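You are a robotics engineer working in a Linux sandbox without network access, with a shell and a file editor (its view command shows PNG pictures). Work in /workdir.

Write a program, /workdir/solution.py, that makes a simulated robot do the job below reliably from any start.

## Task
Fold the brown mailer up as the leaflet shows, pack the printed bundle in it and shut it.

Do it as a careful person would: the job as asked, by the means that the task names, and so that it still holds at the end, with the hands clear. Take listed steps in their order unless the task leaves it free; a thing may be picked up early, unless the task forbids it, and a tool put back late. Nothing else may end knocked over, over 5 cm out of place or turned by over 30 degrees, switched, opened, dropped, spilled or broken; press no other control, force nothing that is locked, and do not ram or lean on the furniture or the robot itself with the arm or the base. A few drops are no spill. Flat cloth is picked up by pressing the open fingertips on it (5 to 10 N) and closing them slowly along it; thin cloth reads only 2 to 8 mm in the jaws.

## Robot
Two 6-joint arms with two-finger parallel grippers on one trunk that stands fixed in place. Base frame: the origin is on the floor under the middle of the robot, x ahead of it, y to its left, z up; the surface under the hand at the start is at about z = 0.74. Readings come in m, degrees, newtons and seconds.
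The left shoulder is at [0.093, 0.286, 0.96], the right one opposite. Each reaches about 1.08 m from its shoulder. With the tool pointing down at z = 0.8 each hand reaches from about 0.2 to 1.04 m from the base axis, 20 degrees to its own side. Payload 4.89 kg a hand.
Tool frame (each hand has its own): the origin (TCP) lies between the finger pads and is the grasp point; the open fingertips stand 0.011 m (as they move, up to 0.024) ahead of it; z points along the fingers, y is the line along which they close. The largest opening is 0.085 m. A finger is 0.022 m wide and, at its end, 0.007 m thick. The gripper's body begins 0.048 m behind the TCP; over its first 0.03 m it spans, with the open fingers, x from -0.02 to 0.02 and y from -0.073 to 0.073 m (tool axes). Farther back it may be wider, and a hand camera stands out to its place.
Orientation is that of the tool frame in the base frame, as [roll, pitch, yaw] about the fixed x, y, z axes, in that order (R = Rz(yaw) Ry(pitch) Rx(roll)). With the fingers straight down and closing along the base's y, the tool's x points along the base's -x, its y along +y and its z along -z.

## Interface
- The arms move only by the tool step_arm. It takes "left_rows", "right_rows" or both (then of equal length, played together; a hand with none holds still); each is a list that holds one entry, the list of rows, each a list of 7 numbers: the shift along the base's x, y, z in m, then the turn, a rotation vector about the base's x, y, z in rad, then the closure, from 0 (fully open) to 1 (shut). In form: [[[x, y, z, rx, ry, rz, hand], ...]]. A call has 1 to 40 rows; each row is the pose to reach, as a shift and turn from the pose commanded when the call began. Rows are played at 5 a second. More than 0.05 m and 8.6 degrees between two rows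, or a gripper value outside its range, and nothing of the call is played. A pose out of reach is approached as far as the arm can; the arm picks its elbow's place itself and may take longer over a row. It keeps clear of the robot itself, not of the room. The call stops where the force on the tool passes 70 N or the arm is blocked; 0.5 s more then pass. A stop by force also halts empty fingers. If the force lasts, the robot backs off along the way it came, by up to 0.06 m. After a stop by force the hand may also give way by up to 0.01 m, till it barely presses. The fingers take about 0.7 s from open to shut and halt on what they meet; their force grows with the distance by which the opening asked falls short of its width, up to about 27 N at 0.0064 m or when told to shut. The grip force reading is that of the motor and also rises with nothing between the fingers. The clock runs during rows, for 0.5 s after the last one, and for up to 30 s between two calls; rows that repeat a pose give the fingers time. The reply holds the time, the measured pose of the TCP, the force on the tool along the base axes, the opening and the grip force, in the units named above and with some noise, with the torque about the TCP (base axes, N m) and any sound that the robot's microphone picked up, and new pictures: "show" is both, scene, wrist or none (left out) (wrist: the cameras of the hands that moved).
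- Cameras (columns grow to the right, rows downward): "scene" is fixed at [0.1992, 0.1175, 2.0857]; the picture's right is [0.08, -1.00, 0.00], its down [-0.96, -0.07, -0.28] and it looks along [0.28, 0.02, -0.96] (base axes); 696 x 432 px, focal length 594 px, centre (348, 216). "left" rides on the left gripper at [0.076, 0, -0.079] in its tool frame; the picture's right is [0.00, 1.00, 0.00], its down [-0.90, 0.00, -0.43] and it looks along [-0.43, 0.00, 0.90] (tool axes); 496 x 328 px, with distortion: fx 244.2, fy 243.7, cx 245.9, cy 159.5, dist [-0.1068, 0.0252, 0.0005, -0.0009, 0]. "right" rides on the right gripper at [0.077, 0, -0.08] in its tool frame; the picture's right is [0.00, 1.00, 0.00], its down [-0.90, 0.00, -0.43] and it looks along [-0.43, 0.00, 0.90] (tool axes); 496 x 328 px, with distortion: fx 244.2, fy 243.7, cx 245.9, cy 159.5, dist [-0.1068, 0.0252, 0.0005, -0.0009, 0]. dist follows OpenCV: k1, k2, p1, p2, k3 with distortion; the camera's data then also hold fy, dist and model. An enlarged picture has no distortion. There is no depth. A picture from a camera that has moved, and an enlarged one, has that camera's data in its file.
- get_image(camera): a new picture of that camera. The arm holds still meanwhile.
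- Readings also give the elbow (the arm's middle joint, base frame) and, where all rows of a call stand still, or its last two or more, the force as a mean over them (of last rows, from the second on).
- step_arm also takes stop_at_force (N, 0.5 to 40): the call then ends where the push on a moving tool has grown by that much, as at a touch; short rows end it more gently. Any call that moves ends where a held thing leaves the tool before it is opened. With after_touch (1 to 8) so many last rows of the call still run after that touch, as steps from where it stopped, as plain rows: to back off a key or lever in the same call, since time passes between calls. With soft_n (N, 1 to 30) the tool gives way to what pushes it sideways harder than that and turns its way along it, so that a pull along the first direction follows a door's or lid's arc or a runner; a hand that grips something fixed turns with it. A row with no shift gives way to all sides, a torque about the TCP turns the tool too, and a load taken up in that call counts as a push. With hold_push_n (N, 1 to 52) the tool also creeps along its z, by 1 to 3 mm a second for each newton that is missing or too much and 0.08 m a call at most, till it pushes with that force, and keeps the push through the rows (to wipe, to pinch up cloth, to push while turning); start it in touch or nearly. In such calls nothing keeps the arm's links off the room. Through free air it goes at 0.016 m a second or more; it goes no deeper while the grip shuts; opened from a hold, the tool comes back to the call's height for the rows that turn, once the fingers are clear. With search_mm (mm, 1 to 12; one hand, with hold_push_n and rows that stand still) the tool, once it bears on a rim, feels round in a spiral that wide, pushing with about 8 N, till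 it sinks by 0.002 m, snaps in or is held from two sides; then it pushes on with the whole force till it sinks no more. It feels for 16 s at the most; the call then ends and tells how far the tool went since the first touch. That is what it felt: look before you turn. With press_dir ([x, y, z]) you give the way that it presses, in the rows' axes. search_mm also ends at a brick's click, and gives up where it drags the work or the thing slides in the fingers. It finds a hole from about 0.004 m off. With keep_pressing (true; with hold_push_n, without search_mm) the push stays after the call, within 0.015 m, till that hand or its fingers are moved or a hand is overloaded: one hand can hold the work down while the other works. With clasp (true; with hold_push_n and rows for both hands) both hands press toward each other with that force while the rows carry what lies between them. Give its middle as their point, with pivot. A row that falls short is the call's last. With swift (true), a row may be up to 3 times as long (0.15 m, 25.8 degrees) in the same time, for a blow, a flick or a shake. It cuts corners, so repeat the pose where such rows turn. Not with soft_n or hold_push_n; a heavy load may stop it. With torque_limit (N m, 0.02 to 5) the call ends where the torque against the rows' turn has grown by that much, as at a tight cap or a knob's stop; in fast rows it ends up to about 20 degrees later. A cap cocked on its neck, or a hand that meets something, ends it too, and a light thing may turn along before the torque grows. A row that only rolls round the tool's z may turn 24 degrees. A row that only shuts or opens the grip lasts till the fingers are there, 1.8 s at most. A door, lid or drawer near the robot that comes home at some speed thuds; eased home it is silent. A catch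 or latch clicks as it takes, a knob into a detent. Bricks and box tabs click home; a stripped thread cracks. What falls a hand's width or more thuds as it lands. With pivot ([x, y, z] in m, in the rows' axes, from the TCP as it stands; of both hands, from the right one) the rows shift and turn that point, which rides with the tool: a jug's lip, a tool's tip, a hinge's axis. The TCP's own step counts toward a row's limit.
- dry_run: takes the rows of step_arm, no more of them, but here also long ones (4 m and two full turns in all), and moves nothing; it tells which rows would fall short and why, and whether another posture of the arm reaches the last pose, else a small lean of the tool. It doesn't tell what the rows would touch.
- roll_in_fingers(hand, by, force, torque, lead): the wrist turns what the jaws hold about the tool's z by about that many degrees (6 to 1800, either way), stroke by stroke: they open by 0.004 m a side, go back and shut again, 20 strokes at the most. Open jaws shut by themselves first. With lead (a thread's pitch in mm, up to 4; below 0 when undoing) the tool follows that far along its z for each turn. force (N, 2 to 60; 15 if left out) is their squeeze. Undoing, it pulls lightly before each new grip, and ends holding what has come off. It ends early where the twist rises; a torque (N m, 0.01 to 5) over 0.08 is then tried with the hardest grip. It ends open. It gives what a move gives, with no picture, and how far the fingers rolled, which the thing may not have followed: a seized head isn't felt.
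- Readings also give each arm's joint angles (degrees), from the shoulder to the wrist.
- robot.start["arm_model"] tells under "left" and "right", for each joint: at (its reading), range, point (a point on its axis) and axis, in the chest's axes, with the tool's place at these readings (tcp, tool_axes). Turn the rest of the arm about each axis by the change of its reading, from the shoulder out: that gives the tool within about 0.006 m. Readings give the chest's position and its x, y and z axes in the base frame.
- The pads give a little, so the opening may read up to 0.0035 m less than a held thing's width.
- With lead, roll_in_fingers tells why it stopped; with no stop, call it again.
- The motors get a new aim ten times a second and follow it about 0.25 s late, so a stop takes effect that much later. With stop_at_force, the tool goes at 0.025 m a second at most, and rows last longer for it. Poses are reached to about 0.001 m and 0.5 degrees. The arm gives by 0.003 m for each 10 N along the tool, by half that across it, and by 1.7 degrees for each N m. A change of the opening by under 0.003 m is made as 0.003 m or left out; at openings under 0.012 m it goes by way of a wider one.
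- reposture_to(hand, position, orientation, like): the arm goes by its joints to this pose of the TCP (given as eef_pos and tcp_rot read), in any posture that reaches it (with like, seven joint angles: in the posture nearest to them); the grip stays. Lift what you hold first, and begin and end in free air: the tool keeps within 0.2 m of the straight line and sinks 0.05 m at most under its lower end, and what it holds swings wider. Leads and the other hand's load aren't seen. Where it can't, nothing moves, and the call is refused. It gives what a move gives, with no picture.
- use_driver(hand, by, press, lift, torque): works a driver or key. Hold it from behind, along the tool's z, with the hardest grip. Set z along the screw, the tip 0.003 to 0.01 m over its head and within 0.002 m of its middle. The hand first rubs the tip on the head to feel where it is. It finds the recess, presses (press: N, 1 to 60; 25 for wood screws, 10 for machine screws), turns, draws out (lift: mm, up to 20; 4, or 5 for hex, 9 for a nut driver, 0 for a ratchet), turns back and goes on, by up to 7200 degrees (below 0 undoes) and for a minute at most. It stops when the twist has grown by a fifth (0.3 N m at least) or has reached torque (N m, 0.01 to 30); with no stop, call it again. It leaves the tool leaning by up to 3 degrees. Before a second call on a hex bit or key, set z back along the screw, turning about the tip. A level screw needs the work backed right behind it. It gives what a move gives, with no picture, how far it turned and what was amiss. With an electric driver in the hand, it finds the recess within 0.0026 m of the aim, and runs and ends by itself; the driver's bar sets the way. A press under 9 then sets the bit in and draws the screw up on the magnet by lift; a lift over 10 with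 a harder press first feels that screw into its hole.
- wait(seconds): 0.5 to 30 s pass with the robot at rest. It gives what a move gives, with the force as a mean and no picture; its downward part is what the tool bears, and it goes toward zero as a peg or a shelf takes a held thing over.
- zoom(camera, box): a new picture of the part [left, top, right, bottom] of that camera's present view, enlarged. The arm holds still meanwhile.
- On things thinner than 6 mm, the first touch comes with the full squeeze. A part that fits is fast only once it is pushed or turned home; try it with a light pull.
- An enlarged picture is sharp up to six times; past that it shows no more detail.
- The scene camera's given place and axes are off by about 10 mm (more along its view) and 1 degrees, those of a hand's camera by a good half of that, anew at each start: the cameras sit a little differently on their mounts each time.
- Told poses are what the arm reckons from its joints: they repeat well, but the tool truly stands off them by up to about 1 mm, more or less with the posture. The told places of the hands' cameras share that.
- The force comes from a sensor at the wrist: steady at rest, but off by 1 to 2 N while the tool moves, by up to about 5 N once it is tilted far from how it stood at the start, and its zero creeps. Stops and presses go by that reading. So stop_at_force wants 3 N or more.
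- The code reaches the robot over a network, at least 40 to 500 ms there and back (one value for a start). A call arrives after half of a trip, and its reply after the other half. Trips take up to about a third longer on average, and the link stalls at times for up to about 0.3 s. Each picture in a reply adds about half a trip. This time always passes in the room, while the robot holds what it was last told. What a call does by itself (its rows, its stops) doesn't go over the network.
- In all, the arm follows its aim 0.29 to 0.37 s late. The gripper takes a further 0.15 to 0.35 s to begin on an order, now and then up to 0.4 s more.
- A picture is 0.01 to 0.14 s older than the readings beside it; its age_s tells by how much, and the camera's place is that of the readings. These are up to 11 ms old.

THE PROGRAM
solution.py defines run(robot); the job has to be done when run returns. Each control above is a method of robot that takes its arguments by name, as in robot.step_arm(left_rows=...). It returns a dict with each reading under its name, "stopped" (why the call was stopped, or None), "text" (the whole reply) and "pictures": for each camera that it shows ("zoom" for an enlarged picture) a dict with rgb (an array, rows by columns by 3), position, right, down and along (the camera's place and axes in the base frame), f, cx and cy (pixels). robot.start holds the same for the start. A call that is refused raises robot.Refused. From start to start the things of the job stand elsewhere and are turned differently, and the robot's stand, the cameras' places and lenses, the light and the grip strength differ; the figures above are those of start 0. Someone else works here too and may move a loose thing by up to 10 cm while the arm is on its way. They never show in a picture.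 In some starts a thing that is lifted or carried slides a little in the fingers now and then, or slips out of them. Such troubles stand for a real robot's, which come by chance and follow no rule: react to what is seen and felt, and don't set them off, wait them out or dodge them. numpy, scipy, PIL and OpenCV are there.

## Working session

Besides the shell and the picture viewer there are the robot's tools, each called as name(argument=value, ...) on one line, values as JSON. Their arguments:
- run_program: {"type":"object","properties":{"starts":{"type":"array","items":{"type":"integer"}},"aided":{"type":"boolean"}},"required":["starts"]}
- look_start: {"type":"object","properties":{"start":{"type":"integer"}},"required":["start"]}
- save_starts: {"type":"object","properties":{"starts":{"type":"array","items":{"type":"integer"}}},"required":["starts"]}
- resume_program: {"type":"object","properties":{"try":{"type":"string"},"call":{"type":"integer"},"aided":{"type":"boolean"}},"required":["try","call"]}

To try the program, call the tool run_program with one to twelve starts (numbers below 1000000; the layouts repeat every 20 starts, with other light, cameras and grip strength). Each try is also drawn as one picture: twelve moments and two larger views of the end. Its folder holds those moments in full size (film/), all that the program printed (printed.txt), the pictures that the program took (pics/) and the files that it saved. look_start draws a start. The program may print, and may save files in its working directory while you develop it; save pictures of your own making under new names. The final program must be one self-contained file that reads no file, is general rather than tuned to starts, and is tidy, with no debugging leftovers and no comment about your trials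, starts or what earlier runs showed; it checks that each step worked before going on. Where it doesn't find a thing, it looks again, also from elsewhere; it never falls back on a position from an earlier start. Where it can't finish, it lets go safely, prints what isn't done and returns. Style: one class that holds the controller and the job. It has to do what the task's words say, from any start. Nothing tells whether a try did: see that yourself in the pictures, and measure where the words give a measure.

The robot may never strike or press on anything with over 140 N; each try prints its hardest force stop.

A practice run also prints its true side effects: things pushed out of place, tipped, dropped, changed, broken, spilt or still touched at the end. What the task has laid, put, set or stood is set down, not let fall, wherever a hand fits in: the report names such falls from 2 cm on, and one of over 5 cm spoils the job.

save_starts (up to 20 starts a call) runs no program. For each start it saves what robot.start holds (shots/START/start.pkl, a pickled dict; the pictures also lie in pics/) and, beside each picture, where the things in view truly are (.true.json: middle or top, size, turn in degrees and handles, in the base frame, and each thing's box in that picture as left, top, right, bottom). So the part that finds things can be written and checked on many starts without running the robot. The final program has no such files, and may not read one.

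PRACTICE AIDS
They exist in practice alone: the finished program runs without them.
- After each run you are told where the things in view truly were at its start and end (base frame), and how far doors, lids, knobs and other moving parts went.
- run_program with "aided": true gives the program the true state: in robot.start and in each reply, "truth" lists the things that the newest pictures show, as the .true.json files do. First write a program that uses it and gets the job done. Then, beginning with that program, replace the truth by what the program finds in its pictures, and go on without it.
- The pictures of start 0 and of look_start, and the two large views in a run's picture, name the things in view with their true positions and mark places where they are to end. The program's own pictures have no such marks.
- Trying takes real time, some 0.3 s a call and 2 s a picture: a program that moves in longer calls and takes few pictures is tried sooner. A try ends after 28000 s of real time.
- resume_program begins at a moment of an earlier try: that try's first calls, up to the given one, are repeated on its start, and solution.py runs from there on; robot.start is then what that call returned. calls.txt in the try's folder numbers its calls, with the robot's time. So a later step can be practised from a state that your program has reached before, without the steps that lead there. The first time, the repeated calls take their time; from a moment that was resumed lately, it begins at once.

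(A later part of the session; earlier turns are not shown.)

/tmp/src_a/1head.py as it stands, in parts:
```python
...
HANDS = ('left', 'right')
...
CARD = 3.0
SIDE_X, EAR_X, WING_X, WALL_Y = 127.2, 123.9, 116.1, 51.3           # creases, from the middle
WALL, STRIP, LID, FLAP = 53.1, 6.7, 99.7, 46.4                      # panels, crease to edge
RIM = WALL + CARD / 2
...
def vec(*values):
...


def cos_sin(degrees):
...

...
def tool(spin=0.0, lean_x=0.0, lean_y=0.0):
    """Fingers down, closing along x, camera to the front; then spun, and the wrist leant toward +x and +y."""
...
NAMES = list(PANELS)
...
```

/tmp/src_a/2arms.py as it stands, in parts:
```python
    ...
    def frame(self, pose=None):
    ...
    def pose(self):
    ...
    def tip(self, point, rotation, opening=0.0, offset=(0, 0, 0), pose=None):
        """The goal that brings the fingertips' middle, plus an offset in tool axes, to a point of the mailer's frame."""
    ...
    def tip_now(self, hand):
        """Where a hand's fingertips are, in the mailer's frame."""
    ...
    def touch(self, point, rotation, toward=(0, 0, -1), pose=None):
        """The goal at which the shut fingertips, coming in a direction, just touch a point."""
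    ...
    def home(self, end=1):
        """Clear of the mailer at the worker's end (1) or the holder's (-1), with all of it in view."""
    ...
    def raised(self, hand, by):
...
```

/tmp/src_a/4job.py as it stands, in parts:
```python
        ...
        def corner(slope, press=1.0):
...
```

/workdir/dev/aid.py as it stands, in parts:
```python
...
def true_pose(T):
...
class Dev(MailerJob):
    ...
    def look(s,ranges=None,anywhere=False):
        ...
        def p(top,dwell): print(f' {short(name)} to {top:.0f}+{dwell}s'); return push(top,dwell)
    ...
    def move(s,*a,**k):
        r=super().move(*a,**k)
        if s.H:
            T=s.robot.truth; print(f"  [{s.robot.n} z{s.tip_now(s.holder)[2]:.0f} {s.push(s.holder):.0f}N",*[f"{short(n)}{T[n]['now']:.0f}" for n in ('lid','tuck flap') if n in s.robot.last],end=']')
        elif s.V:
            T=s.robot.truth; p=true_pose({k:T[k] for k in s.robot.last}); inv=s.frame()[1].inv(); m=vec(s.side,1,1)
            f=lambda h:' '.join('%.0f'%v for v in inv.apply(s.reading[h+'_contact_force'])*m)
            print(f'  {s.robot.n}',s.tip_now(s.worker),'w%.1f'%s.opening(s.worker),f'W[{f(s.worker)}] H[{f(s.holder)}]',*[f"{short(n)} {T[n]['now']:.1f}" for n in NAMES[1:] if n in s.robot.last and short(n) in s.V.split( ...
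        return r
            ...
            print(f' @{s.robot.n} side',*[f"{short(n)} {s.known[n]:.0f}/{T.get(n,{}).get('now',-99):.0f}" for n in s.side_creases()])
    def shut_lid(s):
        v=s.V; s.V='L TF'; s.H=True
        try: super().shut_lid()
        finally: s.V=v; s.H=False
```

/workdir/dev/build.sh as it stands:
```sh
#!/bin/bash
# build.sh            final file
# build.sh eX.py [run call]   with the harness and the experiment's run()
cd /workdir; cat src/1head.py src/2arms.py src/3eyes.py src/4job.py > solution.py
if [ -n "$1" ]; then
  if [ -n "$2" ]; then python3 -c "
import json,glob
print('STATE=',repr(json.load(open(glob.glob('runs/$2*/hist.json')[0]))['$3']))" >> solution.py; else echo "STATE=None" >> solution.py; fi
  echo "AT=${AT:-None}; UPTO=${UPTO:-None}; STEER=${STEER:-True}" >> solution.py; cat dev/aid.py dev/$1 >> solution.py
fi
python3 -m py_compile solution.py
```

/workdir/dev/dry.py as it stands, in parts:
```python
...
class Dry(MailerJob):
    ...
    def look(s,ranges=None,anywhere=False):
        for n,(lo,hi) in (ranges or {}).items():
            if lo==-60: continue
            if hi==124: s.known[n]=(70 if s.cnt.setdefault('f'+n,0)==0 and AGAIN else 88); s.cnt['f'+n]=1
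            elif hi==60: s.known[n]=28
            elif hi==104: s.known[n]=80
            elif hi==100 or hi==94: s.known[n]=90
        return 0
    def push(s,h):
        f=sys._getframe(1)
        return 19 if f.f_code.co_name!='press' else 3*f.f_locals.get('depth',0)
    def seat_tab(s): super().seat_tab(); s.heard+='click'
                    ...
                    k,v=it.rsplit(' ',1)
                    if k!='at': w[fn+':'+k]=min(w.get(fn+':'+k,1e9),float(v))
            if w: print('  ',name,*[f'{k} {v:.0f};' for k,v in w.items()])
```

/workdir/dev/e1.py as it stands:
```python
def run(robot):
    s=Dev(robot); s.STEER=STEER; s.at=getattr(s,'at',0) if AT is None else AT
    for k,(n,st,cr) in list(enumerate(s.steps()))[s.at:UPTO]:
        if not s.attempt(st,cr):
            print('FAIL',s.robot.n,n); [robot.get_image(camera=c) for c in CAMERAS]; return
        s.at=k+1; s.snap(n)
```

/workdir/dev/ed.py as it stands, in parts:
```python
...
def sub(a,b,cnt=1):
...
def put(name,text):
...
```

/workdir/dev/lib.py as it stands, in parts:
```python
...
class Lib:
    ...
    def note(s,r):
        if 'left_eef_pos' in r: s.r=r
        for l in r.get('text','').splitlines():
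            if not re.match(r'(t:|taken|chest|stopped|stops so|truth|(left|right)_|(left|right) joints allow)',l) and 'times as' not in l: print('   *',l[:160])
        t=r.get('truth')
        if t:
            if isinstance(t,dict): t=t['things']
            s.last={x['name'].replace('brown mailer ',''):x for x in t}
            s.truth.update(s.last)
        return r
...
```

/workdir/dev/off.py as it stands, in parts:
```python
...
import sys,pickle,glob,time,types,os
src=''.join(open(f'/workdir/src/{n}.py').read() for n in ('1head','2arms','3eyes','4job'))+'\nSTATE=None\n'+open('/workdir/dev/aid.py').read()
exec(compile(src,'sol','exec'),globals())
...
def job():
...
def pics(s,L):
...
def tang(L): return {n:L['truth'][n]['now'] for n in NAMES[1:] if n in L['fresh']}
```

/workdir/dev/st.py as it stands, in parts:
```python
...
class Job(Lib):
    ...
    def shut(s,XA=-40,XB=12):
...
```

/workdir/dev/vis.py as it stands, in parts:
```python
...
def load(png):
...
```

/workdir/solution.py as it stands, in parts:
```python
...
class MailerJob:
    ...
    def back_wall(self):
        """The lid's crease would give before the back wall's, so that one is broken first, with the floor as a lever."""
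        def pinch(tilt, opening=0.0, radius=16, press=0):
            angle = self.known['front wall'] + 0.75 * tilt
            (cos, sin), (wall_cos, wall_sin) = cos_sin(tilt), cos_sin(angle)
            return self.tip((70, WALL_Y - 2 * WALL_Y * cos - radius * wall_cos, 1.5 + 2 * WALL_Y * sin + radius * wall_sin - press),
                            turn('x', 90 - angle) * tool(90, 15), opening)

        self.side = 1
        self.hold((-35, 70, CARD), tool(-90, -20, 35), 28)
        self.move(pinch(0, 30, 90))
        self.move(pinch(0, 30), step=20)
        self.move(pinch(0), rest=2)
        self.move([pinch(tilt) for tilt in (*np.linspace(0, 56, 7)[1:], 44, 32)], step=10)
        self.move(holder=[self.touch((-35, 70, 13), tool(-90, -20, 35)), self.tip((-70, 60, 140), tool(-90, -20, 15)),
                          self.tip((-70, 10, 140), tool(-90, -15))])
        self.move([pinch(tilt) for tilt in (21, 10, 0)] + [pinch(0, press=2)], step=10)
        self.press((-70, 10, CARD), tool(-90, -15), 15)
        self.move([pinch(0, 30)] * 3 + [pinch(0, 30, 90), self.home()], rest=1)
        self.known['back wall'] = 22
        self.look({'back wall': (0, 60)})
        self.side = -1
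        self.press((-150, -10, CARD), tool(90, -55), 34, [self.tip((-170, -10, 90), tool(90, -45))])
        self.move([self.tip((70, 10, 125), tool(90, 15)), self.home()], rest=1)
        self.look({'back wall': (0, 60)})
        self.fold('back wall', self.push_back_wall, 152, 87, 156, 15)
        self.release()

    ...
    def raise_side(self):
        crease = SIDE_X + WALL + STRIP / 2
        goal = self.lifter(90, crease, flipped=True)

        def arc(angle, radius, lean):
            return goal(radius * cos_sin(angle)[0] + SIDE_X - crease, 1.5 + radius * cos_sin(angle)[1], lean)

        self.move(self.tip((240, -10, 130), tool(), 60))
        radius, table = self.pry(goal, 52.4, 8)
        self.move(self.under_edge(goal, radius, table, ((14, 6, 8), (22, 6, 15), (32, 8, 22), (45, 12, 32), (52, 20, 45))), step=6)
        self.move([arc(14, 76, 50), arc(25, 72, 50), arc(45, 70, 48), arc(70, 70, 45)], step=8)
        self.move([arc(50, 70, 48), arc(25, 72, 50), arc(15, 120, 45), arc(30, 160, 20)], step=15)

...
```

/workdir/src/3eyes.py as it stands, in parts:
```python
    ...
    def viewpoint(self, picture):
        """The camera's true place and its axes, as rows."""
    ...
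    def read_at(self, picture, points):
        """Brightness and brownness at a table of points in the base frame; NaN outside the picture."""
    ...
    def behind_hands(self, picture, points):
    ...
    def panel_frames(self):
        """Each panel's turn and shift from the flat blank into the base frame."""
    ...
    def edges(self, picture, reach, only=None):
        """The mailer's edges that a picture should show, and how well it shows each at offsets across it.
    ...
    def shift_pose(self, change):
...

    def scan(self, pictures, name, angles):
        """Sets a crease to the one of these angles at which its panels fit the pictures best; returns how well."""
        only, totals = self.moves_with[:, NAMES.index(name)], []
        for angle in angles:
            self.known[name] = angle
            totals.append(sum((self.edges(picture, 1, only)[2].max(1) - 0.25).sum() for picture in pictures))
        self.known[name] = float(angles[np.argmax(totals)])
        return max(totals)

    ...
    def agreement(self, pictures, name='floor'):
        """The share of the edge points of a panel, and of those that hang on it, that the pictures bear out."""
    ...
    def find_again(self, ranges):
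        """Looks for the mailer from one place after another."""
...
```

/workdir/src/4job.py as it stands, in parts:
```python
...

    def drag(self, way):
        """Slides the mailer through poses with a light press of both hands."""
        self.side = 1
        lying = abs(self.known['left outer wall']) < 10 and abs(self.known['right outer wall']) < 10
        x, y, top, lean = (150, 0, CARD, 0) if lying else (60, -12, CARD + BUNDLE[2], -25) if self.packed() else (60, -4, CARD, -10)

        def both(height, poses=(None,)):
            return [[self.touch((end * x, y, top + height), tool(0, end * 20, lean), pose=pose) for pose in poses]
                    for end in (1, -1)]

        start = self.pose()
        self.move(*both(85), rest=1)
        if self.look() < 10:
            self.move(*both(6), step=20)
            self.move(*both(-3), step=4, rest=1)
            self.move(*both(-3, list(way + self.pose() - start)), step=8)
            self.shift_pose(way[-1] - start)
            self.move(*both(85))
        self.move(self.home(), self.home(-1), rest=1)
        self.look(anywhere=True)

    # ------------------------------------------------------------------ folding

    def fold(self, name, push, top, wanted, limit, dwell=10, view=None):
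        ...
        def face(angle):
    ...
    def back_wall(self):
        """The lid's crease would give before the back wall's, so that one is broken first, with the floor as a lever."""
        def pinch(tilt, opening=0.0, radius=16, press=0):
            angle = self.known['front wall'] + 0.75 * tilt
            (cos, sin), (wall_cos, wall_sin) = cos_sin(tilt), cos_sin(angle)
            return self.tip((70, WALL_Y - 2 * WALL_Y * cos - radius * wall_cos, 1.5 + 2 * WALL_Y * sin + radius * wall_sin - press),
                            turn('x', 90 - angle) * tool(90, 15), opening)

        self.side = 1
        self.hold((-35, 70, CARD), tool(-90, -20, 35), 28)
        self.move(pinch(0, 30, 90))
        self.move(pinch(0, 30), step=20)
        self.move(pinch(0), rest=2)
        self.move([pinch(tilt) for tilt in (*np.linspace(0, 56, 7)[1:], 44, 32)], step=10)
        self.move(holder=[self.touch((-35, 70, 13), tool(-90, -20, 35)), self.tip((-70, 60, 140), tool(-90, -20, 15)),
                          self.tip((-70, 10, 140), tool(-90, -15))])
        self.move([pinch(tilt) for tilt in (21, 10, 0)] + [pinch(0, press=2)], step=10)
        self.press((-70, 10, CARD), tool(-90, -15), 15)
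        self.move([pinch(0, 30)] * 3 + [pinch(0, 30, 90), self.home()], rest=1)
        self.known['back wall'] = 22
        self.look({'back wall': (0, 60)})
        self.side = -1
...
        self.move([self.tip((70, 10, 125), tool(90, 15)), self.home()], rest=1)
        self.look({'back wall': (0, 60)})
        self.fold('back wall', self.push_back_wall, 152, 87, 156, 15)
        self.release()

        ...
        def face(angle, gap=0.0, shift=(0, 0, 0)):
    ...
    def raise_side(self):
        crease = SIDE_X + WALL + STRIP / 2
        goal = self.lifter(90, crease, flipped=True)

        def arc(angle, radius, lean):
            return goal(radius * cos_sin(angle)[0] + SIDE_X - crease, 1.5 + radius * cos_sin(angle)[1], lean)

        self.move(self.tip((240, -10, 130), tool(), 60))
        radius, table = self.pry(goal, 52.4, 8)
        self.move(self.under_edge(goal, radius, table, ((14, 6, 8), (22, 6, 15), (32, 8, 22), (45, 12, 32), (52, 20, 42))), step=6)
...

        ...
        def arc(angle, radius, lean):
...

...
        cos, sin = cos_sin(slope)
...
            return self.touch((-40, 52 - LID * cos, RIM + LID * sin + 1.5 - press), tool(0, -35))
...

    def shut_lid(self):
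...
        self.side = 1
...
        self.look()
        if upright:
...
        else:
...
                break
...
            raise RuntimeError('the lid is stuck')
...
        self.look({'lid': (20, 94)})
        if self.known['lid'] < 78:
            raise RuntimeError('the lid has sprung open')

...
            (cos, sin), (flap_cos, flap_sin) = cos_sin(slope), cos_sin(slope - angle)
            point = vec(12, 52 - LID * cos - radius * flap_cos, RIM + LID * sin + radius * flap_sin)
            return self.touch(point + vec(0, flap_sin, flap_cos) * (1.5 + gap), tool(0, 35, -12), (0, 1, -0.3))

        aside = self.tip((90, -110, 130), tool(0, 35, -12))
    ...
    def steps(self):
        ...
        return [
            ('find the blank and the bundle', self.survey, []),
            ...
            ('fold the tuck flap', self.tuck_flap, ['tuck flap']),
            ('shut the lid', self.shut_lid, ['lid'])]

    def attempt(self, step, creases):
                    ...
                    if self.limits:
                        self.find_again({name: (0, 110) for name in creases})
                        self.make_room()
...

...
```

```bash
cd /workdir
PYTHONPATH=dev python3 - <<'E'
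from ed import *
put('shut_lid','''
    def on_lid(self, slope, radius, press=1.0):
        """The holder's goal on the outside of the lid, or on its top corner."""
        cos, sin = cos_sin(slope)
        if radius == LID:
            return self.touch((-40, 52 - LID * cos, RIM + LID * sin + 1.5 - press), tool(0, -35))
        normal = vec(0, sin, cos)
        return self.touch(vec(-40, 52 - radius * cos, RIM + radius * sin) + normal * (1.5 - press), tool(0, -35), -normal)

    def shut_lid(self):
        """One hand leads the lid down; the other pushes the flap in behind the front wall."""
        self.side = 1
        slope, upright = 90 - self.known['lid'], self.known['lid'] < 20
        self.move(holder=[self.tip((-170, 0, 210), tool(0, -25)), self.tip((-40, 40, 200), tool(0, -35))], rest=1)
        self.look()
        if upright:
            self.move(holder=self.on_lid(slope, LID, -12))
            self.move(holder=[self.on_lid(angle, LID, 2 + (angle > 65)) for angle in np.arange(slope - 1, 44, -7)]
                      + [self.on_lid(44, 92), self.on_lid(42, 70)], step=5)
        else:
            self.move(holder=self.on_lid(slope, 55, -12), step=20)
        if slope > 20:
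            self.tuck_in()
        for slope, radius, press in ((14, 65, 2), (7, 75, 2), (0, 85, 3), (0, 85, 6)):
            self.move(holder=self.on_lid(slope, radius, press), step=6, rest=1)
            if self.push(self.holder) > 28:
                break
        if self.tip_now(self.holder)[2] > RIM + 10:
            raise RuntimeError('the lid is stuck')
        self.move(self.home(), [self.on_lid(0, 85, -80), self.home(-1)], rest=1)
        self.look({'lid': (20, 94)})
        if self.known['lid'] < 78:
            raise RuntimeError('the lid has sprung open')

    def tuck_in(self):
        """The holder bears on the lid near its crease, where it takes enough force to keep the mailer from sliding."""
        def flap(slope, angle, radius=35, gap=0.0):
            (cos, sin), (flap_cos, flap_sin) = cos_sin(slope), cos_sin(slope - angle)
            point = vec(12, 52 - LID * cos - radius * flap_cos, RIM + LID * sin + radius * flap_sin)
            return self.touch(point + vec(0, flap_sin, flap_cos) * (1.5 + gap), tool(0, 35, -12), (0, 1, -0.3))

        aside = self.tip((90, -110, 130), tool(0, 35, -12))
        self.move(holder=self.on_lid(38, 55, 2), step=5)
        self.move([aside, flap(38, 70, gap=15)])
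        self.move([flap(38, 90), flap(38, 101), flap(38, 114)], step=5)
        for slope, radius in ((32, 35), (27, 31), (21, 25)):
            self.move(flap(slope, 117, radius), self.on_lid(slope, 55, 2), step=5)
            if self.push(self.holder) > 25:
                raise RuntimeError('the lid is stuck')
        self.move([flap(21, 100, 25, 12), aside], step=10)
''')
sub("self.press((-150, -10, CARD), tool(90, -55), 34, [self.tip((-170, -10, 90), tool(90, -45))])",
    "self.press((-168, -10, CARD), tool(90, -45), 34, [self.tip((-180, -10, 90), tool(90, -40))])")
sub("(45, 12, 32), (52, 20, 45))), step=6)","(45, 12, 32), (52, 20, 42))), step=6)")
sub("self.move([arc(14, 76, 50), arc(25, 72, 50), arc(45, 70, 48), arc(70, 70, 45)], step=8)","self.move([arc(14, 76, 44), arc(25, 72, 45), arc(45, 70, 45), arc(70, 70, 45)], step=8)")
sub("self.move([arc(50, 70, 48), arc(25, 72, 50), arc(15, 120, 45), arc(30, 160, 20)], step=15)","self.move([arc(50, 70, 45), arc(25, 72, 45), arc(15, 120, 43), arc(30, 160, 20)], step=15)")
E
sed -i "s/and 'times as' not in l:/and 'times as' not in l and 'so far' not in l:/" dev/aid.py
cd dev; ZT=100 python3 dry.py 470,200 445,80 2>&1 | cut -c1-330
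```

```text
== (470, 200) 228 593
   fold the front wall up press:left table 84; push_front_wall:left table 84; pry:left table 84; push_front_wall:arms 14; fold:left table 84;
   fold the back wall up press:left table 83; back_wall:left table 83; press:right table 72; back_wall:right table 72; push_back_wall:right table 72; push_back_wall:arms 46; fold:right table 72;
   fold the right ears in push_ear:arms 19;
   fold the left ears in push_ear:arms 19;
   lock the left side wall straighten_walls:arms 54; raise_side:left table 83; roll_side:arms 27; seat_tab:arms 35;
   lock the right side wall raise_side:right table 83; roll_side:arms 27; seat_tab:arms 35;
   fold the tuck flap push_flap:arms 42;
== (445, 80) 228 592
   fold the front wall up press:left table 84; push_front_wall:left table 84; pry:left table 84; push_front_wall:arms 14; fold:left table 84;
   fold the back wall up press:left table 83; back_wall:left table 83; press:right table 72; back_wall:right table 72; push_back_wall:right table 72; push_back_wall:arms 46; fold:right table 72;
   fold the right ears in push_ear:arms 19;
   fold the left ears in push_ear:arms 19;
   lock the left side wall straighten_walls:arms 54; raise_side:left table 83; roll_side:arms 27; seat_tab:arms 35;
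   lock the right side wall raise_side:right table 83; roll_side:arms 27; seat_tab:arms 35;
   fold the tuck flap push_flap:arms 42;
```

```bash
cd /workdir/dev; cp ../src/4job.py /tmp/4.py; sed -i "s/if k!='at': w\[fn+':'+k\]=min(w.get(fn+':'+k,1e9),float(v))/if k!='at' or os.environ.get('PARTS'): w[fn+':'+k]=min(w.get(fn+':'+k,1e9),float(v))/; s/{k} {v:.0f};/{k} {v:.4g};/" dry.py
for v in "-150,-55" "-168,-45" "-172,-40" "-200,-40" "-215,-36"; do x=${v%,*}; l=${v#*,}; sed "s/self.press((-168, -10, CARD), tool(90, -45)/self.press(($x, -10, CARD), tool(90, $l)/" /tmp/4.py > ../src/4job.py; echo $v; PARTS=1 N=4 CL=0.09 ZT=100 python3 dry.py 470,200 400,100 2>&1 | grep "back wall" | grep -oE "push_back_wall:[^;]*;" | tr '\n' ' '; echo; done; cp /tmp/4.py ../src/4job.py
```

```text
-150,-55
push_back_wall:right table 51; push_back_wall:arms 51; push_back_wall:at 28.34; push_back_wall:right table 51; push_back_wall:arms 51; push_back_wall:at 28.34; 
-168,-45
push_back_wall:right table 72; push_back_wall:arms 46; push_back_wall:at 28.34; push_back_wall:right table 72; push_back_wall:arms 46; push_back_wall:at 28.34; 
-172,-40
push_back_wall:right table 81; push_back_wall:arms 40; push_back_wall:at 28.34; push_back_wall:right table 81; push_back_wall:arms 40; push_back_wall:at 28.34; 
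-200,-40
push_back_wall:right table 81; push_back_wall:arms 63; push_back_wall:at 28.34; push_back_wall:right table 81; push_back_wall:arms 63; push_back_wall:at 28.34; 
-215,-36
push_back_wall:right table 87; push_back_wall:arms 68; push_back_wall:at 28.34; push_back_wall:right table 87; push_back_wall:arms 68; push_back_wall:at 28.34; 
```

```bash
cd /workdir; PYTHONPATH=dev python3 - <<'E'
from ed import *
sub("self.press((-168, -10, CARD), tool(90, -45), 34, [self.tip((-180, -10, 90), tool(90, -40))])",
    "self.press((-155, -10, CARD), tool(90, -40), 34, [self.tip((-175, -10, 90), tool(90, -40))])")
sub("(-65, ","(-50, ",9)
E
grep -n "(-50, " src/4job.py | cut -c1-140; cd dev; N=4 CL=0.07 ZT=100 python3 dry.py 470,200 400,100 350,200 350,300 2>&1 | grep -E "==|back wall" | cut -c1-400
```

```text
170:        return self.touch((-50, WALL_Y + radius * cos + 1.5 * sin, 1.5 + radius * sin - 1.5 * cos - drop),
177:            way = [self.tip((-50, WALL_Y + 199 * cos + 20, height), tool()) for height in (170, 199 * sin - 20)]
179:            way = [self.tip((-50, 170, 240), tool()), self.behind_lid(rest - 12)]
187:                  + [self.tip((-50, 170, 240), tool()), self.tip((190, 130, 240), tool())], step=20)
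== (470, 200) 49 147
   fold the back wall up press:left table 83; back_wall:left table 83; press:right table 81; back_wall:right table 81; push_back_wall:right table 81; push_back_wall:arms 38; fold:right table 81;
== (400, 100) 49 146
   fold the back wall up press:left table 83; back_wall:left table 83; press:right table 81; back_wall:right table 81; push_back_wall:right table 81; push_back_wall:arms 38; fold:right table 81;
== (350, 200) 49 147
   fold the back wall up press:left table 83; back_wall:left table 83; press:right table 81; back_wall:right table 81; push_back_wall:right table 81; push_back_wall:arms 38; fold:right table 81;
== (350, 300) 49 147
   fold the back wall up press:left table 83; back_wall:left table 83; press:right table 81; back_wall:right table 81; push_back_wall:right table 81; push_back_wall:arms 38; fold:right table 81;
```

```bash
cd /workdir; STEER=False dev/build.sh e1.py 063_start10 328
```

```text
(no output)
```

resume_program(try="063_start10", call=328, aided=true)

```text
start 10: the program ran to its end; ended at 767 s after 79 calls; force stops 0; side effects: none; picture: runs/064_start10/film.png
truly, at the start (base frame, m): brown mailer middle [0.398, 0.033, 0.741], turned -107.0 degrees; printed bundle middle [0.458, -0.286, 0.766], turned -139.0 degrees; brown mailer inside top [0.401, 0.032, 0.743], turned -107.0 degrees; mailer leaflet middle [0.836, 0.121, 0.873], turned -107.0 degrees; bundle board middle [0.458, -0.286, 0.743], turned 131.0 degrees; brown mailer right lid wing middle [0.506, -0.142, 0.741], turned to 0.0 degrees (shut 90.0, open 0.0); brown mailer right back ear middle [0.427, -0.129, 0.741], turned to 0.0 degrees (shut 90.0, open 0.0); brown mailer left lid wing middle [0.586, 0.116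, 0.741], turned to 0.0 degrees (shut 90.0, open 0.0); brown mailer right inner wall middle [0.335, -0.17, 0.741], turned to 0.0 degrees (shut 90.0, open 0.0); brown mailer left back ear middle [0.514, 0.15, 0.741], turned to 0.0 degrees (shut 90.0, open 0.0); brown mailer right wall top middle [0.343, -0.142, 0.741], turned to 0.0 degrees (shut 90.0, open 0.0); brown mailer right outer wall middle [0.352, -0.114, 0.741], turned to -0.0 degrees (shut 90.0, open 0.0); brown mailer left inner wall middle [0.461, 0.237, 0.741], turned to 0.0 degrees (shut 90.0, open 0.0); brown mailer lid middle [0.545, -0.012, 0.741], turned to -0.0 degrees (shut 90.0, open 0.0); brown mailer tuck flap middle [0.615, -0.034, 0.741], turned to -0.0 degrees (shut 90.0, open 0.0); brown mailer left wall top middle [0.452, 0.209, 0.741], turned to 0.0 degrees (shut 90.0, open 0.0)
truly, at the end (base frame, m): brown mailer middle [0.485, 0.2, 0.741], turned -86.0 degrees; printed bundle middle [0.461, 0.197, 0.763], turned -86.0 degrees; brown mailer lid middle [0.494, 0.201, 0.823], turned to 53.9 degrees (shut 90.0, open 0.0); brown mailer tuck flap middle [0.43, 0.196, 0.849], turned to 40.8 degrees (shut 90.0, open 0.0); brown mailer left lid wing middle [0.474, 0.316, 0.808], turned to 87.7 degrees (shut 90.0, open 0.0); brown mailer right lid wing middle [0.491, 0.083, 0.808], turned to 87.7 degrees (shut 90.0, open 0.0); brown mailer left wall top middle [0.476, 0.324, 0.794], turned to 94.7 degrees (shut 90.0, open 0.0); brown mailer right wall top middle [0.493, 0.076, 0.794], turned to 93.8 degrees (shut 90.0, open 0.0); brown mailer back wall middle [0.535, 0.204, 0.768], turned to 91.4 degrees (shut 90.0, open 0.0); brown mailer left inner wall middle [0.476, 0.32, 0.768], turned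 to 84.5 degrees (shut 90.0, open 0.0); brown mailer left outer wall middle [0.475, 0.327, 0.768], turned to 89.5 degrees (shut 90.0, open 0.0); brown mailer right outer wall middle [0.494, 0.073, 0.768], turned to 89.5 degrees (shut 90.0, open 0.0); brown mailer front wall middle [0.434, 0.196, 0.768], turned to 90.8 degrees (shut 90.0, open 0.0); bundle board middle [0.458, -0.286, 0.743], turned 131.0 degrees; mailer leaflet middle [0.836, 0.121, 0.873], turned -107.0 degrees
truly, parts that move: brown mailer right lid wing turns from 90 (shut) to 0 (open) degrees: 0 at the start, 0 to 146.4 on the way, 87.7 at the end; brown mailer right back ear turns from 90 (shut) to 0 (open) degrees: 0 at the start, -32 to 147.4 on the way, 89.5 at the end; brown mailer left lid wing turns from 90 (shut) to 0 (open) degrees: 0 at the start, 0 to 143.5 on the way, 87.7 at the end; brown mailer right inner wall turns from 90 (shut) to 0 (open) degrees: 0 at the start, -0.2 to 110.4 on the way, 85.4 at the end; brown mailer left back ear turns from 90 (shut) to 0 (open) degrees: 0 at the start, -32 to 147.7 on the way, 89.5 at the end; brown mailer right wall top turns from 90 (shut) to 0 (open) degrees: 0 at the start, 0 to 99.2 on the way, 93.8 at the end; brown mailer right outer wall turns from 90 (shut) to 0 (open) degrees: -0 at the start, -0 to 90.5 on the way, 89.5 at the end; brown mailer left inner wall turns from 90 (shut) to 0 (open) degrees: 0 at the start, -17.8 to 109.4 on the way, 84.5 at the end
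  [329 z199 1N L-1 TF82]  [332 z171 2N L-1 TF82]  [333 z107 6N L59 TF82]  [334 z93 4N L67 TF82]  [335 z93 4N L67 TF82]  [336 z93 4N L67 TF82]  [337 z88 3N L70 TF82]  [338 z84 4N L73 TF82]  [339 z79 3N L76 TF82]  [340 z78 3N L76 TF82]  [341 z74 3N L80 TF76]  [342 z68 5N L82 TF70]  [343 z65 24N L86 TF52]  [344 z64 30N L86 TF48]  [345 z200 1N TF68]Interrupted: the mailer is not to be seen where it was
 @353 L 54/52  moved 26 -> [502.  193.9 -93.4]
 @364 TF 72/41!! 
  [365 z200 1N L54 TF41] @367 TF 71/41!! 
  [368 z102 2N L54 TF41]  [369 z92 1N L54 TF41]  [370 z92 1N L54 TF41]  [371 z92 1N L62 TF64]  [372 z87 2N L67 TF66]  [373 z83 2N L70 TF65]  [374 z78 4N L73 TF57]  [375 z78 3N L73 TF57]  [376 z74 2N L78 TF57]  [377 z67 3N L83 TF57]  [378 z63 19N L86 TF38]  [379 z62 24N L87 TF34]  [380 z201 -0N TF42] @382 pose err [-0.8 -8.3 -3.4]!! TF 66/42!!  moved 16 -> [485.7 198.5 -91.6]
Interrupted: the lid has sprung open
 @385 TF 66/42!!  moved 10 -> [493.  198.4 -88.3]
  [387 z200 1N L54 TF42] @389 L 103/54!! TF 66/42!! 
  [390 z61 8N L86 TF42]  [391 z74 2N L74 TF42]  [392 z68 3N L81 TF42]  [393 z61 11N L86 TF42]  [394 z60 18N L86 TF39]  [395 z200 1N TF41] @397 TF 66/41!!  moved 11 -> [484.1 200.5 -86. ]
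Interrupted: the lid has sprung open
 @400 TF 66/41!! 
  [402 z200 1N L54 TF41]Interrupted: the mailer is not to be seen where it was
FAIL 404 shut the lid
```

```bash
cd /workdir
PYTHONPATH=dev python3 - <<'E'
from ed import *
put('on_lid','''
    def bend_lid(self):
        """Leads the lid down by its top corner, its flap passing outside the front wall, so that it stays leaning."""
        def corner(slope, press=1.0):
            cos, sin = cos_sin(slope)
            return self.touch((-40, 52 - LID * cos, RIM + LID * sin + 1.5 - press), tool(0, -35))

        self.side = 1
        if self.known['lid'] > 32:
            return
        self.move(holder=[self.tip((-170, 0, 210), tool(0, -25)), corner(90, -45)], rest=1)
        self.look()
        rest = 90 - self.known['lid']
        self.move(holder=corner(rest, -12))
        for slopes in (np.linspace(rest, 52, 7), (46, 40), (34, 28), (22,)):
            self.move(holder=[corner(slope, 1.5 + 1.5 * (slope > 65)) for slope in slopes], step=5)
            if self.push(self.holder) > 18:
                raise RuntimeError('the lid is stuck')
        self.move(holder=[corner(slope, 0) for slope in (30, 38, 46, 54)] + [corner(60, -50), self.home(-1)], step=15, rest=1)
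        self.look({'lid': (0, 70)})
        if self.known['lid'] < 32:
            raise RuntimeError('the lid does not stay leaning')

    def on_lid(self, slope, press=2.0):
        """The holder's goal on the lid, near enough to its crease to take a force that keeps the mailer from sliding."""
        cos, sin = cos_sin(slope)
        normal = vec(0, sin, cos)
        return self.touch(vec(-40, 52 - 60 * cos, RIM + 60 * sin) + normal * (1.5 - press), tool(0, -35), -normal)
''')
put('shut_lid','''
    def shut_lid(self):
        self.side = 1
        self.move(holder=[self.tip((-170, 20, 200), tool(0, -25)), self.tip((-40, 30, 170), tool(0, -35))], rest=1)
        self.look()
        rest = 90 - self.known['lid']
        self.move(holder=self.on_lid(rest, -12), step=20)
        if rest > 20:
            self.tuck_in(min(rest - 4, 38))
        for slope, press in ((14, 2), (7, 2), (0, 3), (0, 6)):
            self.move(holder=self.on_lid(slope, press), step=4, rest=1)
            if self.push(self.holder) > 25:
                break
        self.move(self.home(), [self.on_lid(10, -110), self.home(-1)], rest=1)
        self.look({'lid': (20, 94)})
        if self.known['lid'] < 78:
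            raise RuntimeError('the lid has sprung open')
''')
put('tuck_in','''
    def tuck_in(self, first):
        """One hand leads the lid down from a first slope; the other pushes the flap in behind the front wall."""
        def flap(slope, angle, radius=35, gap=0.0):
            (cos, sin), (flap_cos, flap_sin) = cos_sin(slope), cos_sin(slope - angle)
            point = vec(12, 52 - LID * cos - radius * flap_cos, RIM + LID * sin + radius * flap_sin)
            return self.touch(point + vec(0, flap_sin, flap_cos) * (1.5 + gap), tool(0, 35, -12), (0, 1, -0.3))

        aside = self.tip((90, -110, 130), tool(0, 35, -12))
        self.move(holder=[self.on_lid(first + 6), self.on_lid(first)], step=4, rest=1)
        self.known['lid'] = 90 - first
        if self.look() > 5:
            raise RuntimeError('the mailer has been moved')
        rest = self.known['tuck flap']
        self.move([aside, flap(first, rest - 12, gap=15)])
        self.move([flap(first, angle) for angle in np.linspace(rest, 114, 5)], step=5)
        for slope, radius in ((31, 35), (27, 31), (21, 25)):
            self.move(flap(slope, 117, radius), self.on_lid(slope), step=5)
            if self.push(self.holder) > 25:
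                raise RuntimeError('the lid is stuck')
        self.move([flap(21, 100, 25, 12), aside], step=10)
''')
sub("            ('shut the lid', self.shut_lid, ['lid'])]","            ('bend the lid down', self.bend_lid, ['lid']),\n            ('shut the lid', self.shut_lid, ['lid', 'tuck flap'])]")
sub("self.find_again({name: (0, 110) for name in creases})","self.find_again({name: (0, 92 if name == 'lid' else 110) for name in creases})")
E
python3 - <<'E'
s=open('/workdir/dev/aid.py').read()
s=s.replace('''    def shut_lid(s):
''','''    def bend_lid(s):
        s.H=True
        try: super().bend_lid()
        finally: s.H=False
    def shut_lid(s):
''')
s=s.replace('''for n in ('lid','tuck flap') if n in s.robot.last],end=']')''','''for n in ('lid','tuck flap') if n in s.robot.last],*([] if (p:=true_pose({k:T[k] for k in s.robot.last})) is None else ['d%.0f'%(p[0]-s.known['x'])]),end=']')''')
open('/workdir/dev/aid.py','w').write(s)
E
STEER=False dev/build.sh e1.py 063_start10 328
```

```text
(no output)
```

resume_program(try="063_start10", call=328, aided=true)

```text
start 10: the program ran to its end; ended at 770 s after 76 calls; force stops 1, the hardest at 92 N; side effects: none; picture: runs/065_start10/film.png
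truly, at the start (base frame, m): brown mailer middle [0.398, 0.033, 0.741], turned -107.0 degrees; printed bundle middle [0.458, -0.286, 0.766], turned -139.0 degrees; brown mailer inside top [0.401, 0.032, 0.743], turned -107.0 degrees; mailer leaflet middle [0.836, 0.121, 0.873], turned -107.0 degrees; bundle board middle [0.458, -0.286, 0.743], turned 131.0 degrees; brown mailer right lid wing middle [0.506, -0.142, 0.741], turned to 0.0 degrees (shut 90.0, open 0.0); brown mailer right back ear middle [0.427, -0.129, 0.741], turned to 0.0 degrees (shut 90.0, open 0.0); brown mailer left lid wing middle [0.586, 0.116, 0.741], turned to 0.0 degrees (shut 90.0, open 0.0); brown mailer right inner wall middle [0.335, -0.17, 0.741], turned to 0.0 degrees (shut 90.0, open 0.0); brown mailer left back ear middle [0.514, 0.15, 0.741], turned to 0.0 degrees (shut 90.0, open 0.0); brown mailer right wall top middle [0.343, -0.142, 0.741], turned to 0.0 degrees (shut 90.0, open 0.0); brown mailer right outer wall middle [0.352, -0.114, 0.741], turned to -0.0 degrees (shut 90.0, open 0.0); brown mailer left inner wall middle [0.461, 0.237, 0.741], turned to 0.0 degrees (shut 90.0, open 0.0); brown mailer lid middle [0.545, -0.012, 0.741], turned to -0.0 degrees (shut 90.0, open 0.0); brown mailer tuck flap middle [0.615, -0.034, 0.741], turned to -0.0 degrees (shut 90.0, open 0.0); brown mailer left wall top middle [0.452, 0.209, 0.741], turned to 0.0 degrees (shut 90.0, open 0.0)
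truly, at the end (base frame, m): brown mailer middle [0.476, 0.245, 0.741], turned 35.0 degrees; printed bundle middle [0.485, 0.237, 0.763], turned 32.0 degrees; brown mailer inside top [0.474, 0.248, 0.743], turned 35.0 degrees; brown mailer tuck flap middle [0.489, 0.226, 0.866], turned to 88.3 degrees (shut 90.0, open 0.0); brown mailer lid middle [0.462, 0.265, 0.837], turned to 32.6 degrees (shut 90.0, open 0.0); brown mailer front wall middle [0.506, 0.203, 0.768], turned to 89.5 degrees (shut 90.0, open 0.0); brown mailer back wall middle [0.446, 0.287, 0.768], turned to 90.2 degrees (shut 90.0, open 0.0); brown mailer right lid wing middle [0.567, 0.319, 0.827], turned to 85.9 degrees (shut 90.0, open 0.0); brown mailer left lid wing middle [0.375, 0.183, 0.827], turned to 81.6 degrees (shut 90.0, open 0.0); brown mailer right wall top middle [0.577, 0.317, 0.794], turned to 93.9 degrees (shut 90.0, open 0.0); brown mailer right inner wall middle [0.574, 0.315, 0.768], turned to 85.3 degrees (shut 90.0, open 0.0); brown mailer left wall top middle [0.375, 0.173, 0.794], turned to 94.9 degrees (shut 90.0, open 0.0); brown mailer right outer wall middle [0.58, 0.319, 0.768], turned to 89.5 degrees (shut 90.0, open 0.0); brown mailer left inner wall middle [0.378, 0.175, 0.768], turned to 84.3 degrees (shut 90.0, open 0.0); brown mailer left outer wall middle [0.372, 0.171, 0.768], turned to 89.5 degrees (shut 90.0, open 0.0); mailer leaflet middle [0.836, 0.121, 0.873], turned -107.0 degrees
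truly, parts that move: brown mailer right lid wing turns from 90 (shut) to 0 (open) degrees: 0 at the start, 0 to 88.1 on the way, 85.9 at the end; brown mailer right back ear turns from 90 (shut) to 0 (open) degrees: 0 at the start, 0 to 89.4 on the way, 89.4 at the end; brown mailer left lid wing turns from 90 (shut) to 0 (open) degrees: 0 at the start, 0 to 88.1 on the way, 81.6 at the end; brown mailer right inner wall turns from 90 (shut) to 0 (open) degrees: 0 at the start, 0 to 85.3 on the way, 85.3 at the end; brown mailer left back ear turns from 90 (shut) to 0 (open) degrees: 0 at the start, 0 to 89.4 on the way, 89.4 at the end; brown mailer right wall top turns from 90 (shut) to 0 (open) degrees: 0 at the start, 0 to 94 on the way, 93.9 at the end; brown mailer right outer wall turns from 90 (shut) to 0 (open) degrees: -0 at the start, -0 to 89.5 on the way, 89.5 at the end; brown mailer left inner wall turns from 90 (shut) to 0 (open) degrees: 0 at the start, 0 to 84.5 on the way, 84.3 at the end
  [329 z204 1N L-1 TF82 d1]  [332 z171 2N L-1 TF82 d1]  [333 z139 9N L33 TF84 d1]  [334 z124 8N L47 TF83 d3]  [335 z106 5N L60 TF82 d3]  [336 z96 5N L66 TF82 d3]  [337 z199 1N L33 TF82 d3] @339 L 33/33 
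== bend the lid down @339 t=666
  [340 z169 1N L33 TF82 d1] @342 pose err [ 0.4 -2.7  0.1] 
  [343 z114 2N L33 TF82 d3]  [344 z95 5N L33 TF82 d-16] @346  moved 21 -> [460.  192.9 -83.5]
Interrupted: the mailer has been moved
 @351 L 90/33!! TF 92/82!! 
 @355 L 89/34!!  moved 14 -> [461.1 181.2 -80.7]
 @358 L 89/33!!  moved 7 -> [467.7 182.9 -81. ]
 @361 L 88/34!!  moved 13 -> [469.  170.8 -79. ]
 @364 L 90/33!!  moved 7 -> [475.1 174.6 -79.8]
   *[365] stopped in row 12 (right hand): the force on the tool passed its limit at 92 N (the readings are from after the stop)
Interrupted: an arm was stopped (stopped in row 12 (right hand): the force on the tool passed its limit at 92 N (the readings are from after the stop); the commanded pose is now the measured one)
 @372 L 33/33 TF 83/82  moved 65 -> [476.  228.2 -61.3]
 @376 pose err [ 3.5 -0.1 -0.2]!! TF 82/139!!  moved 63 -> [473.6 229.2 -29.9]
 @379  moved 15 -> [475.  241.3 -25.1]
 @382 TF 85/157!!  moved 44 -> [475.9 235.5  -3.4]
 @385  moved 9 -> [473.6 241.6  -0.6]
 @388 TF 91/135!!  moved 70 -> [480.4 243.2  34. ]
   *[392] left hand out of reach, approached as far as the arm can: row 15 (row 15: joint 6 at its end (1 is at the shoulder); short by 0.013 m and 9.0 degrees)
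Interrupted: an arm was stopped (left hand out of reach, approached as far as the arm can)
 @399 L 36/33 TF 89/88 
   *[401] left hand out of reach, approached as far as the arm can: row 15 (row 15: joint 6 at its end (1 is at the shoulder); short by 0.01 m and 8.0 degrees)
Interrupted: an arm was stopped (left hand out of reach, approached as far as the arm can)
FAIL 401 shut the lid
```

```bash
cd /workdir/dev; cat > t.py <<'E'
from off import *
for run,n in (('065_start10',339),('065_start10',351),('065_start10',355),('064_start10',353),('064_start10',385),('063_start10',345),('063_start10',364),('063_start5',335),('063_start14',443)):
    L=pickle.load(open(f'/workdir/runs/{run}/look{n:03d}.pkl','rb')); s=job(); s.known=dict(L['after']); P=pics(s,L); out=[]
    s.known.update({'tuck flap':82,'left lid wing':84,'right lid wing':85})
    for rg in (np.arange(0,70,2.),np.arange(76,93,2.)):
        sc=s.scan(P,'lid',rg); out.append('%d: sum %d ag %.2f all %.2f'%(s.known['lid'],sc,s.agreement(P,'lid'),s.agreement(P)))
    o,ax=s.frame(); xs=np.arange(-85,86,10.)
    def brown(ys):
        G=o+ax.apply([(x,y,56) for x in xs for y in ys]); v=[]
        for p in P:
            b=s.read_at(p,G[None])[0,:,1]; b[s.behind_hands(p,G)]=np.nan; v.append(b)
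        return np.nanpercentile(v,[10,50,90])
    print(run,n,tang(L).get('lid'),out,brown([14,21,28]),brown([-40,-25,-10,0]))
E
python3 t.py
```

```text
065_start10 339 32.6 ['34: sum 58 ag 0.90 all 0.93', '90: sum 36 ag 0.57 all 0.64'] [1.3 1.5 1.6] [0.9 1.2 1.6]
065_start10 351 32.6 ['32: sum 67 ag 0.90 all 0.93', '90: sum 70 ag 0.81 all 0.80'] [1.2 1.4 2.1] [1.  1.3 1.6]
065_start10 355 33.8 ['36: sum 73 ag 0.80 all 0.89', '76: sum 6 ag 0.43 all 0.53'] [0.8 1.  1.2] [-0.4  1.3  5.8]
064_start10 353 51.9 ['56: sum 81 ag 0.91 all 0.95', '90: sum 59 ag 0.94 all 0.83'] [1.3 1.4 2.4] [1.2 1.3 1.3]
064_start10 385 None ['52: sum 15 ag 0.48 all 0.66', '92: sum 15 ag 0.48 all 0.56'] [1.3 2.6 4.9] [1.2 1.3 1.6]
063_start10 345 None ['36: sum 53 ag 0.86 all 0.91', '82: sum 27 ag 0.44 all 0.62'] [1.3 1.5 1.6] [0.6 1.2 1.6]
063_start10 364 None ['34: sum 50 ag 0.89 all 0.92', '86: sum 36 ag 0.68 all 0.80'] [1.3 1.5 1.6] [0.9 1.2 1.7]
063_start5 335 89.9 ['24: sum 20 ag 0.50 all 0.74', '86: sum 105 ag 0.98 all 0.98'] [4.4 4.6 5.3] [1.2 1.3 1.5]
063_start14 443 89.9 ['24: sum 15 ag 0.50 all 0.75', '88: sum 91 ag 0.98 all 0.98'] [4.4 4.7 5.2] [1.2 1.5 1.6]
```

```bash
cd /workdir
PYTHONPATH=dev python3 - <<'E'
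from ed import *
put('bend_lid','')
put('on_lid','''
    def on_lid(self, slope, press=2.0):
        """The holder's goal on the lid, near enough to its crease to take a force that keeps the mailer from sliding."""
        cos, sin = cos_sin(slope)
        normal = vec(0, sin, cos)
        return self.touch(vec(-40, 52 - 60 * cos, RIM + 60 * sin) + normal * (1.5 - press), tool(0, -35), -normal)
''')
put('shut_lid','''
    def shut_lid(self):
        self.side = 1
        if self.known['lid'] < 70:
            self.lower_lid()
            self.tuck_in()
        else:
            self.move(holder=self.on_lid(10, -110), rest=1)
            self.look()
            self.move(holder=self.on_lid(20), step=15)
        for slope, press in ((14, 2), (7, 2), (0, 3), (0, 6)):
            self.move(holder=self.on_lid(slope, press), step=4, rest=1)
            if self.push(self.holder) > 25:
                break
        self.move(self.home(), [self.on_lid(10, -110), self.home(-1)], rest=1)
        self.look({'lid': (20, 92)})
        if self.known['lid'] < 78:
            raise RuntimeError('the lid has sprung open')

    def lower_lid(self):
        """A steep lid can only be led by its top corner; once it is low enough, the other hand takes it over."""
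        def corner(slope, press=1.0):
            cos, sin = cos_sin(slope)
            return self.touch((-40, 52 - LID * cos, RIM + LID * sin + 1.5 - press), tool(0, -35))

        self.move(holder=[self.tip((-170, 0, 210), tool(0, -25)), corner(90, -45)], rest=1)
        self.look()
        rest = 90 - self.known['lid']
        self.move(holder=corner(rest, -12))
        self.move(holder=[corner(slope, 1.5 + 1.5 * (slope > 65)) for slope in np.linspace(rest, 39, 8)], step=5, rest=1)
        if self.push(self.holder) > 18:
            raise RuntimeError('the lid is stuck')
        if self.look({'lid': (44, 58)}) > 10:
            raise RuntimeError('the mailer has been moved')
        self.side = -1
        self.move(holder=[self.tip((-100, 30, 170), tool(0, -35)), self.on_lid(38, -10)], step=20)
        self.move(holder=self.on_lid(38), step=4, rest=1)
        self.move([self.raised(self.worker, 20), self.tip((90, -90, 150), tool(0, 35, -12))], step=15)
''')
put('tuck_in','''
    def tuck_in(self):
        """One hand leads the lid down; the other pushes the flap in behind the front wall."""
        def flap(slope, angle, radius=35, gap=0.0):
            (cos, sin), (flap_cos, flap_sin) = cos_sin(slope), cos_sin(slope - angle)
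            point = vec(12, 52 - LID * cos - radius * flap_cos, RIM + LID * sin + radius * flap_sin)
            return self.touch(point + vec(0, flap_sin, flap_cos) * (1.5 + gap), tool(0, 35, -12), (0, 1, -0.3))

        rest = self.known['tuck flap']
        self.move(flap(38, rest - 12, gap=15))
        self.move([flap(38, angle) for angle in np.linspace(rest, 114, 5)], step=5)
        for slope, radius in ((32, 35), (27, 31), (21, 25)):
            self.move(flap(slope, 117, radius), self.on_lid(slope), step=5)
            if self.push(self.holder) > 25:
                raise RuntimeError('the lid is stuck')
        self.move([flap(21, 100, 25, 12), self.tip((90, -110, 130), tool(0, 35, -12))], step=10)
''')
sub("            ('bend the lid down', self.bend_lid, ['lid']),\n","")
sub("""            totals.append(sum((self.edges(picture, 1, only)[2].max(1) - 0.25).sum() for picture in pictures))
""","""            totals.append(sum((self.edges(picture, 1, only)[2].max(1) - 0.25).sum()
                              + (self.stripe(picture) if name == 'lid' else 0) for picture in pictures))
""")
sub("""    def scan(self, pictures""","""    def stripe(self, picture):
        \"\"\"How well the orange stripe shows on the lid, whose edges, once shut, are not to be told from the walls' rims.\"\"\"
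        axes, shift = (values[NAMES.index('lid')] for values in self.panel_frames())
        if (self.viewpoint(picture)[0] - shift) @ axes[:, 2] > -60:
            return 0
        points = vec(*((x, y, -CARD / 2) for x in range(-85, 86, 10) for y in (128, 135, 142))) @ axes.T + shift
        brown = self.read_at(picture, points[None])[0, ~self.behind_hands(picture, points), 1]
        return np.nansum(np.clip(brown - 3, -1, 1))

    def scan(self, pictures""")
put('drag','''
    def drag(self, way):
        """Slides the mailer through poses with a light press of both hands, each on its side wall or beside it."""
        def spot(end, height, pose):
            outer = self.known[f'{HANDS[end > 0]} outer wall']
            x, y, top, lean_x, lean_y = ((150, 0, CARD, 20, 0) if outer < 10 else (60, -4, CARD, 20, -10) if outer < 75
                                         else (EAR_X, -12, RIM + CARD / 2, 38, 0))
            return self.touch((end * x, y, top + height), tool(0, end * lean_x, lean_y), pose=pose)

        def both(height, poses=(None,)):
            return [[spot(end, height, pose) for pose in poses] for end in (1, -1)]

        self.side, start = 1, self.pose()
        self.move(*both(85), rest=1)
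        if self.look() < 10:
            self.move(*both(6), step=20)
            self.move(*both(-3), step=4, rest=1)
            self.move(*both(-3, list(way + self.pose() - start)), step=8)
            self.shift_pose(way[-1] - start)
            self.move(*both(85))
        self.move(self.home(), self.home(-1), rest=1)
        self.look(anywhere=True)
''')
E
python3 - <<'E'
s=open('/workdir/dev/aid.py').read()
a=s.index('    def bend_lid(s):'); b=s.index('    def shut_lid(s):')
open('/workdir/dev/aid.py','w').write(s[:a]+s[b:])
E
cd dev; cat > t.py <<'E'
from off import *
for run,n in (('065_start10',339),('065_start10',351),('065_start10',355),('064_start10',353),('064_start10',385),('063_start10',345),('063_start10',364),('063_start5',335),('063_start14',443)):
    L=pickle.load(open(f'/workdir/runs/{run}/look{n:03d}.pkl','rb')); s=job(); s.known=dict(L['after']); P=pics(s,L); out=[]
    s.known.update({'tuck flap':82,'left lid wing':84,'right lid wing':85})
    for rg in (np.arange(0,70,2.),np.arange(76,93,2.)):
        sc=s.scan(P,'lid',rg); out.append('%d: sum %d'%(s.known['lid'],sc))
    print(run,n,tang(L).get('lid'),out)
E
python3 t.py; sed -i "s/elif hi==100 or hi==94: s.known\[n\]=90/elif hi==100 or hi==92: s.known[n]=90/" dry.py; CL=0.05 ZT=80 python3 dry.py 470,200 445,80 2>&1 | grep -E "==|shut|room|Err" | cut -c1-400; cd ..; STEER=False dev/build.sh e1.py 063_start10 328
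```

```text
065_start10 339 32.6 ['32: sum 88', '88: sum -45']
065_start10 351 32.6 ['32: sum 84', '90: sum -10']
065_start10 355 33.8 ['36: sum 73', '76: sum -101']
064_start10 353 51.9 ['54: sum 169', '76: sum -24']
064_start10 385 None ['56: sum 57', '82: sum -3']
063_start10 345 None ['36: sum 80', '82: sum -32']
063_start10 364 None ['32: sum 62', '86: sum -24']
063_start5 335 89.9 ['68: sum 42', '86: sum 161']
063_start14 443 89.9 ['68: sum 48', '88: sum 166']
  File "sol", line 1130, in shut_lid
RuntimeError: the lid is stuck
RuntimeError: the lid is stuck
```

```bash
cd /workdir/dev; sed -i "s/return 19 if/return 16 if/" dry.py; CL=0.05 ZT=80 python3 dry.py 470,200 445,80 2>&1 | grep -E "==|shut|room|Err" | cut -c1-400
```

```text
== (470, 200) 230 596
== (445, 80) 230 595
```

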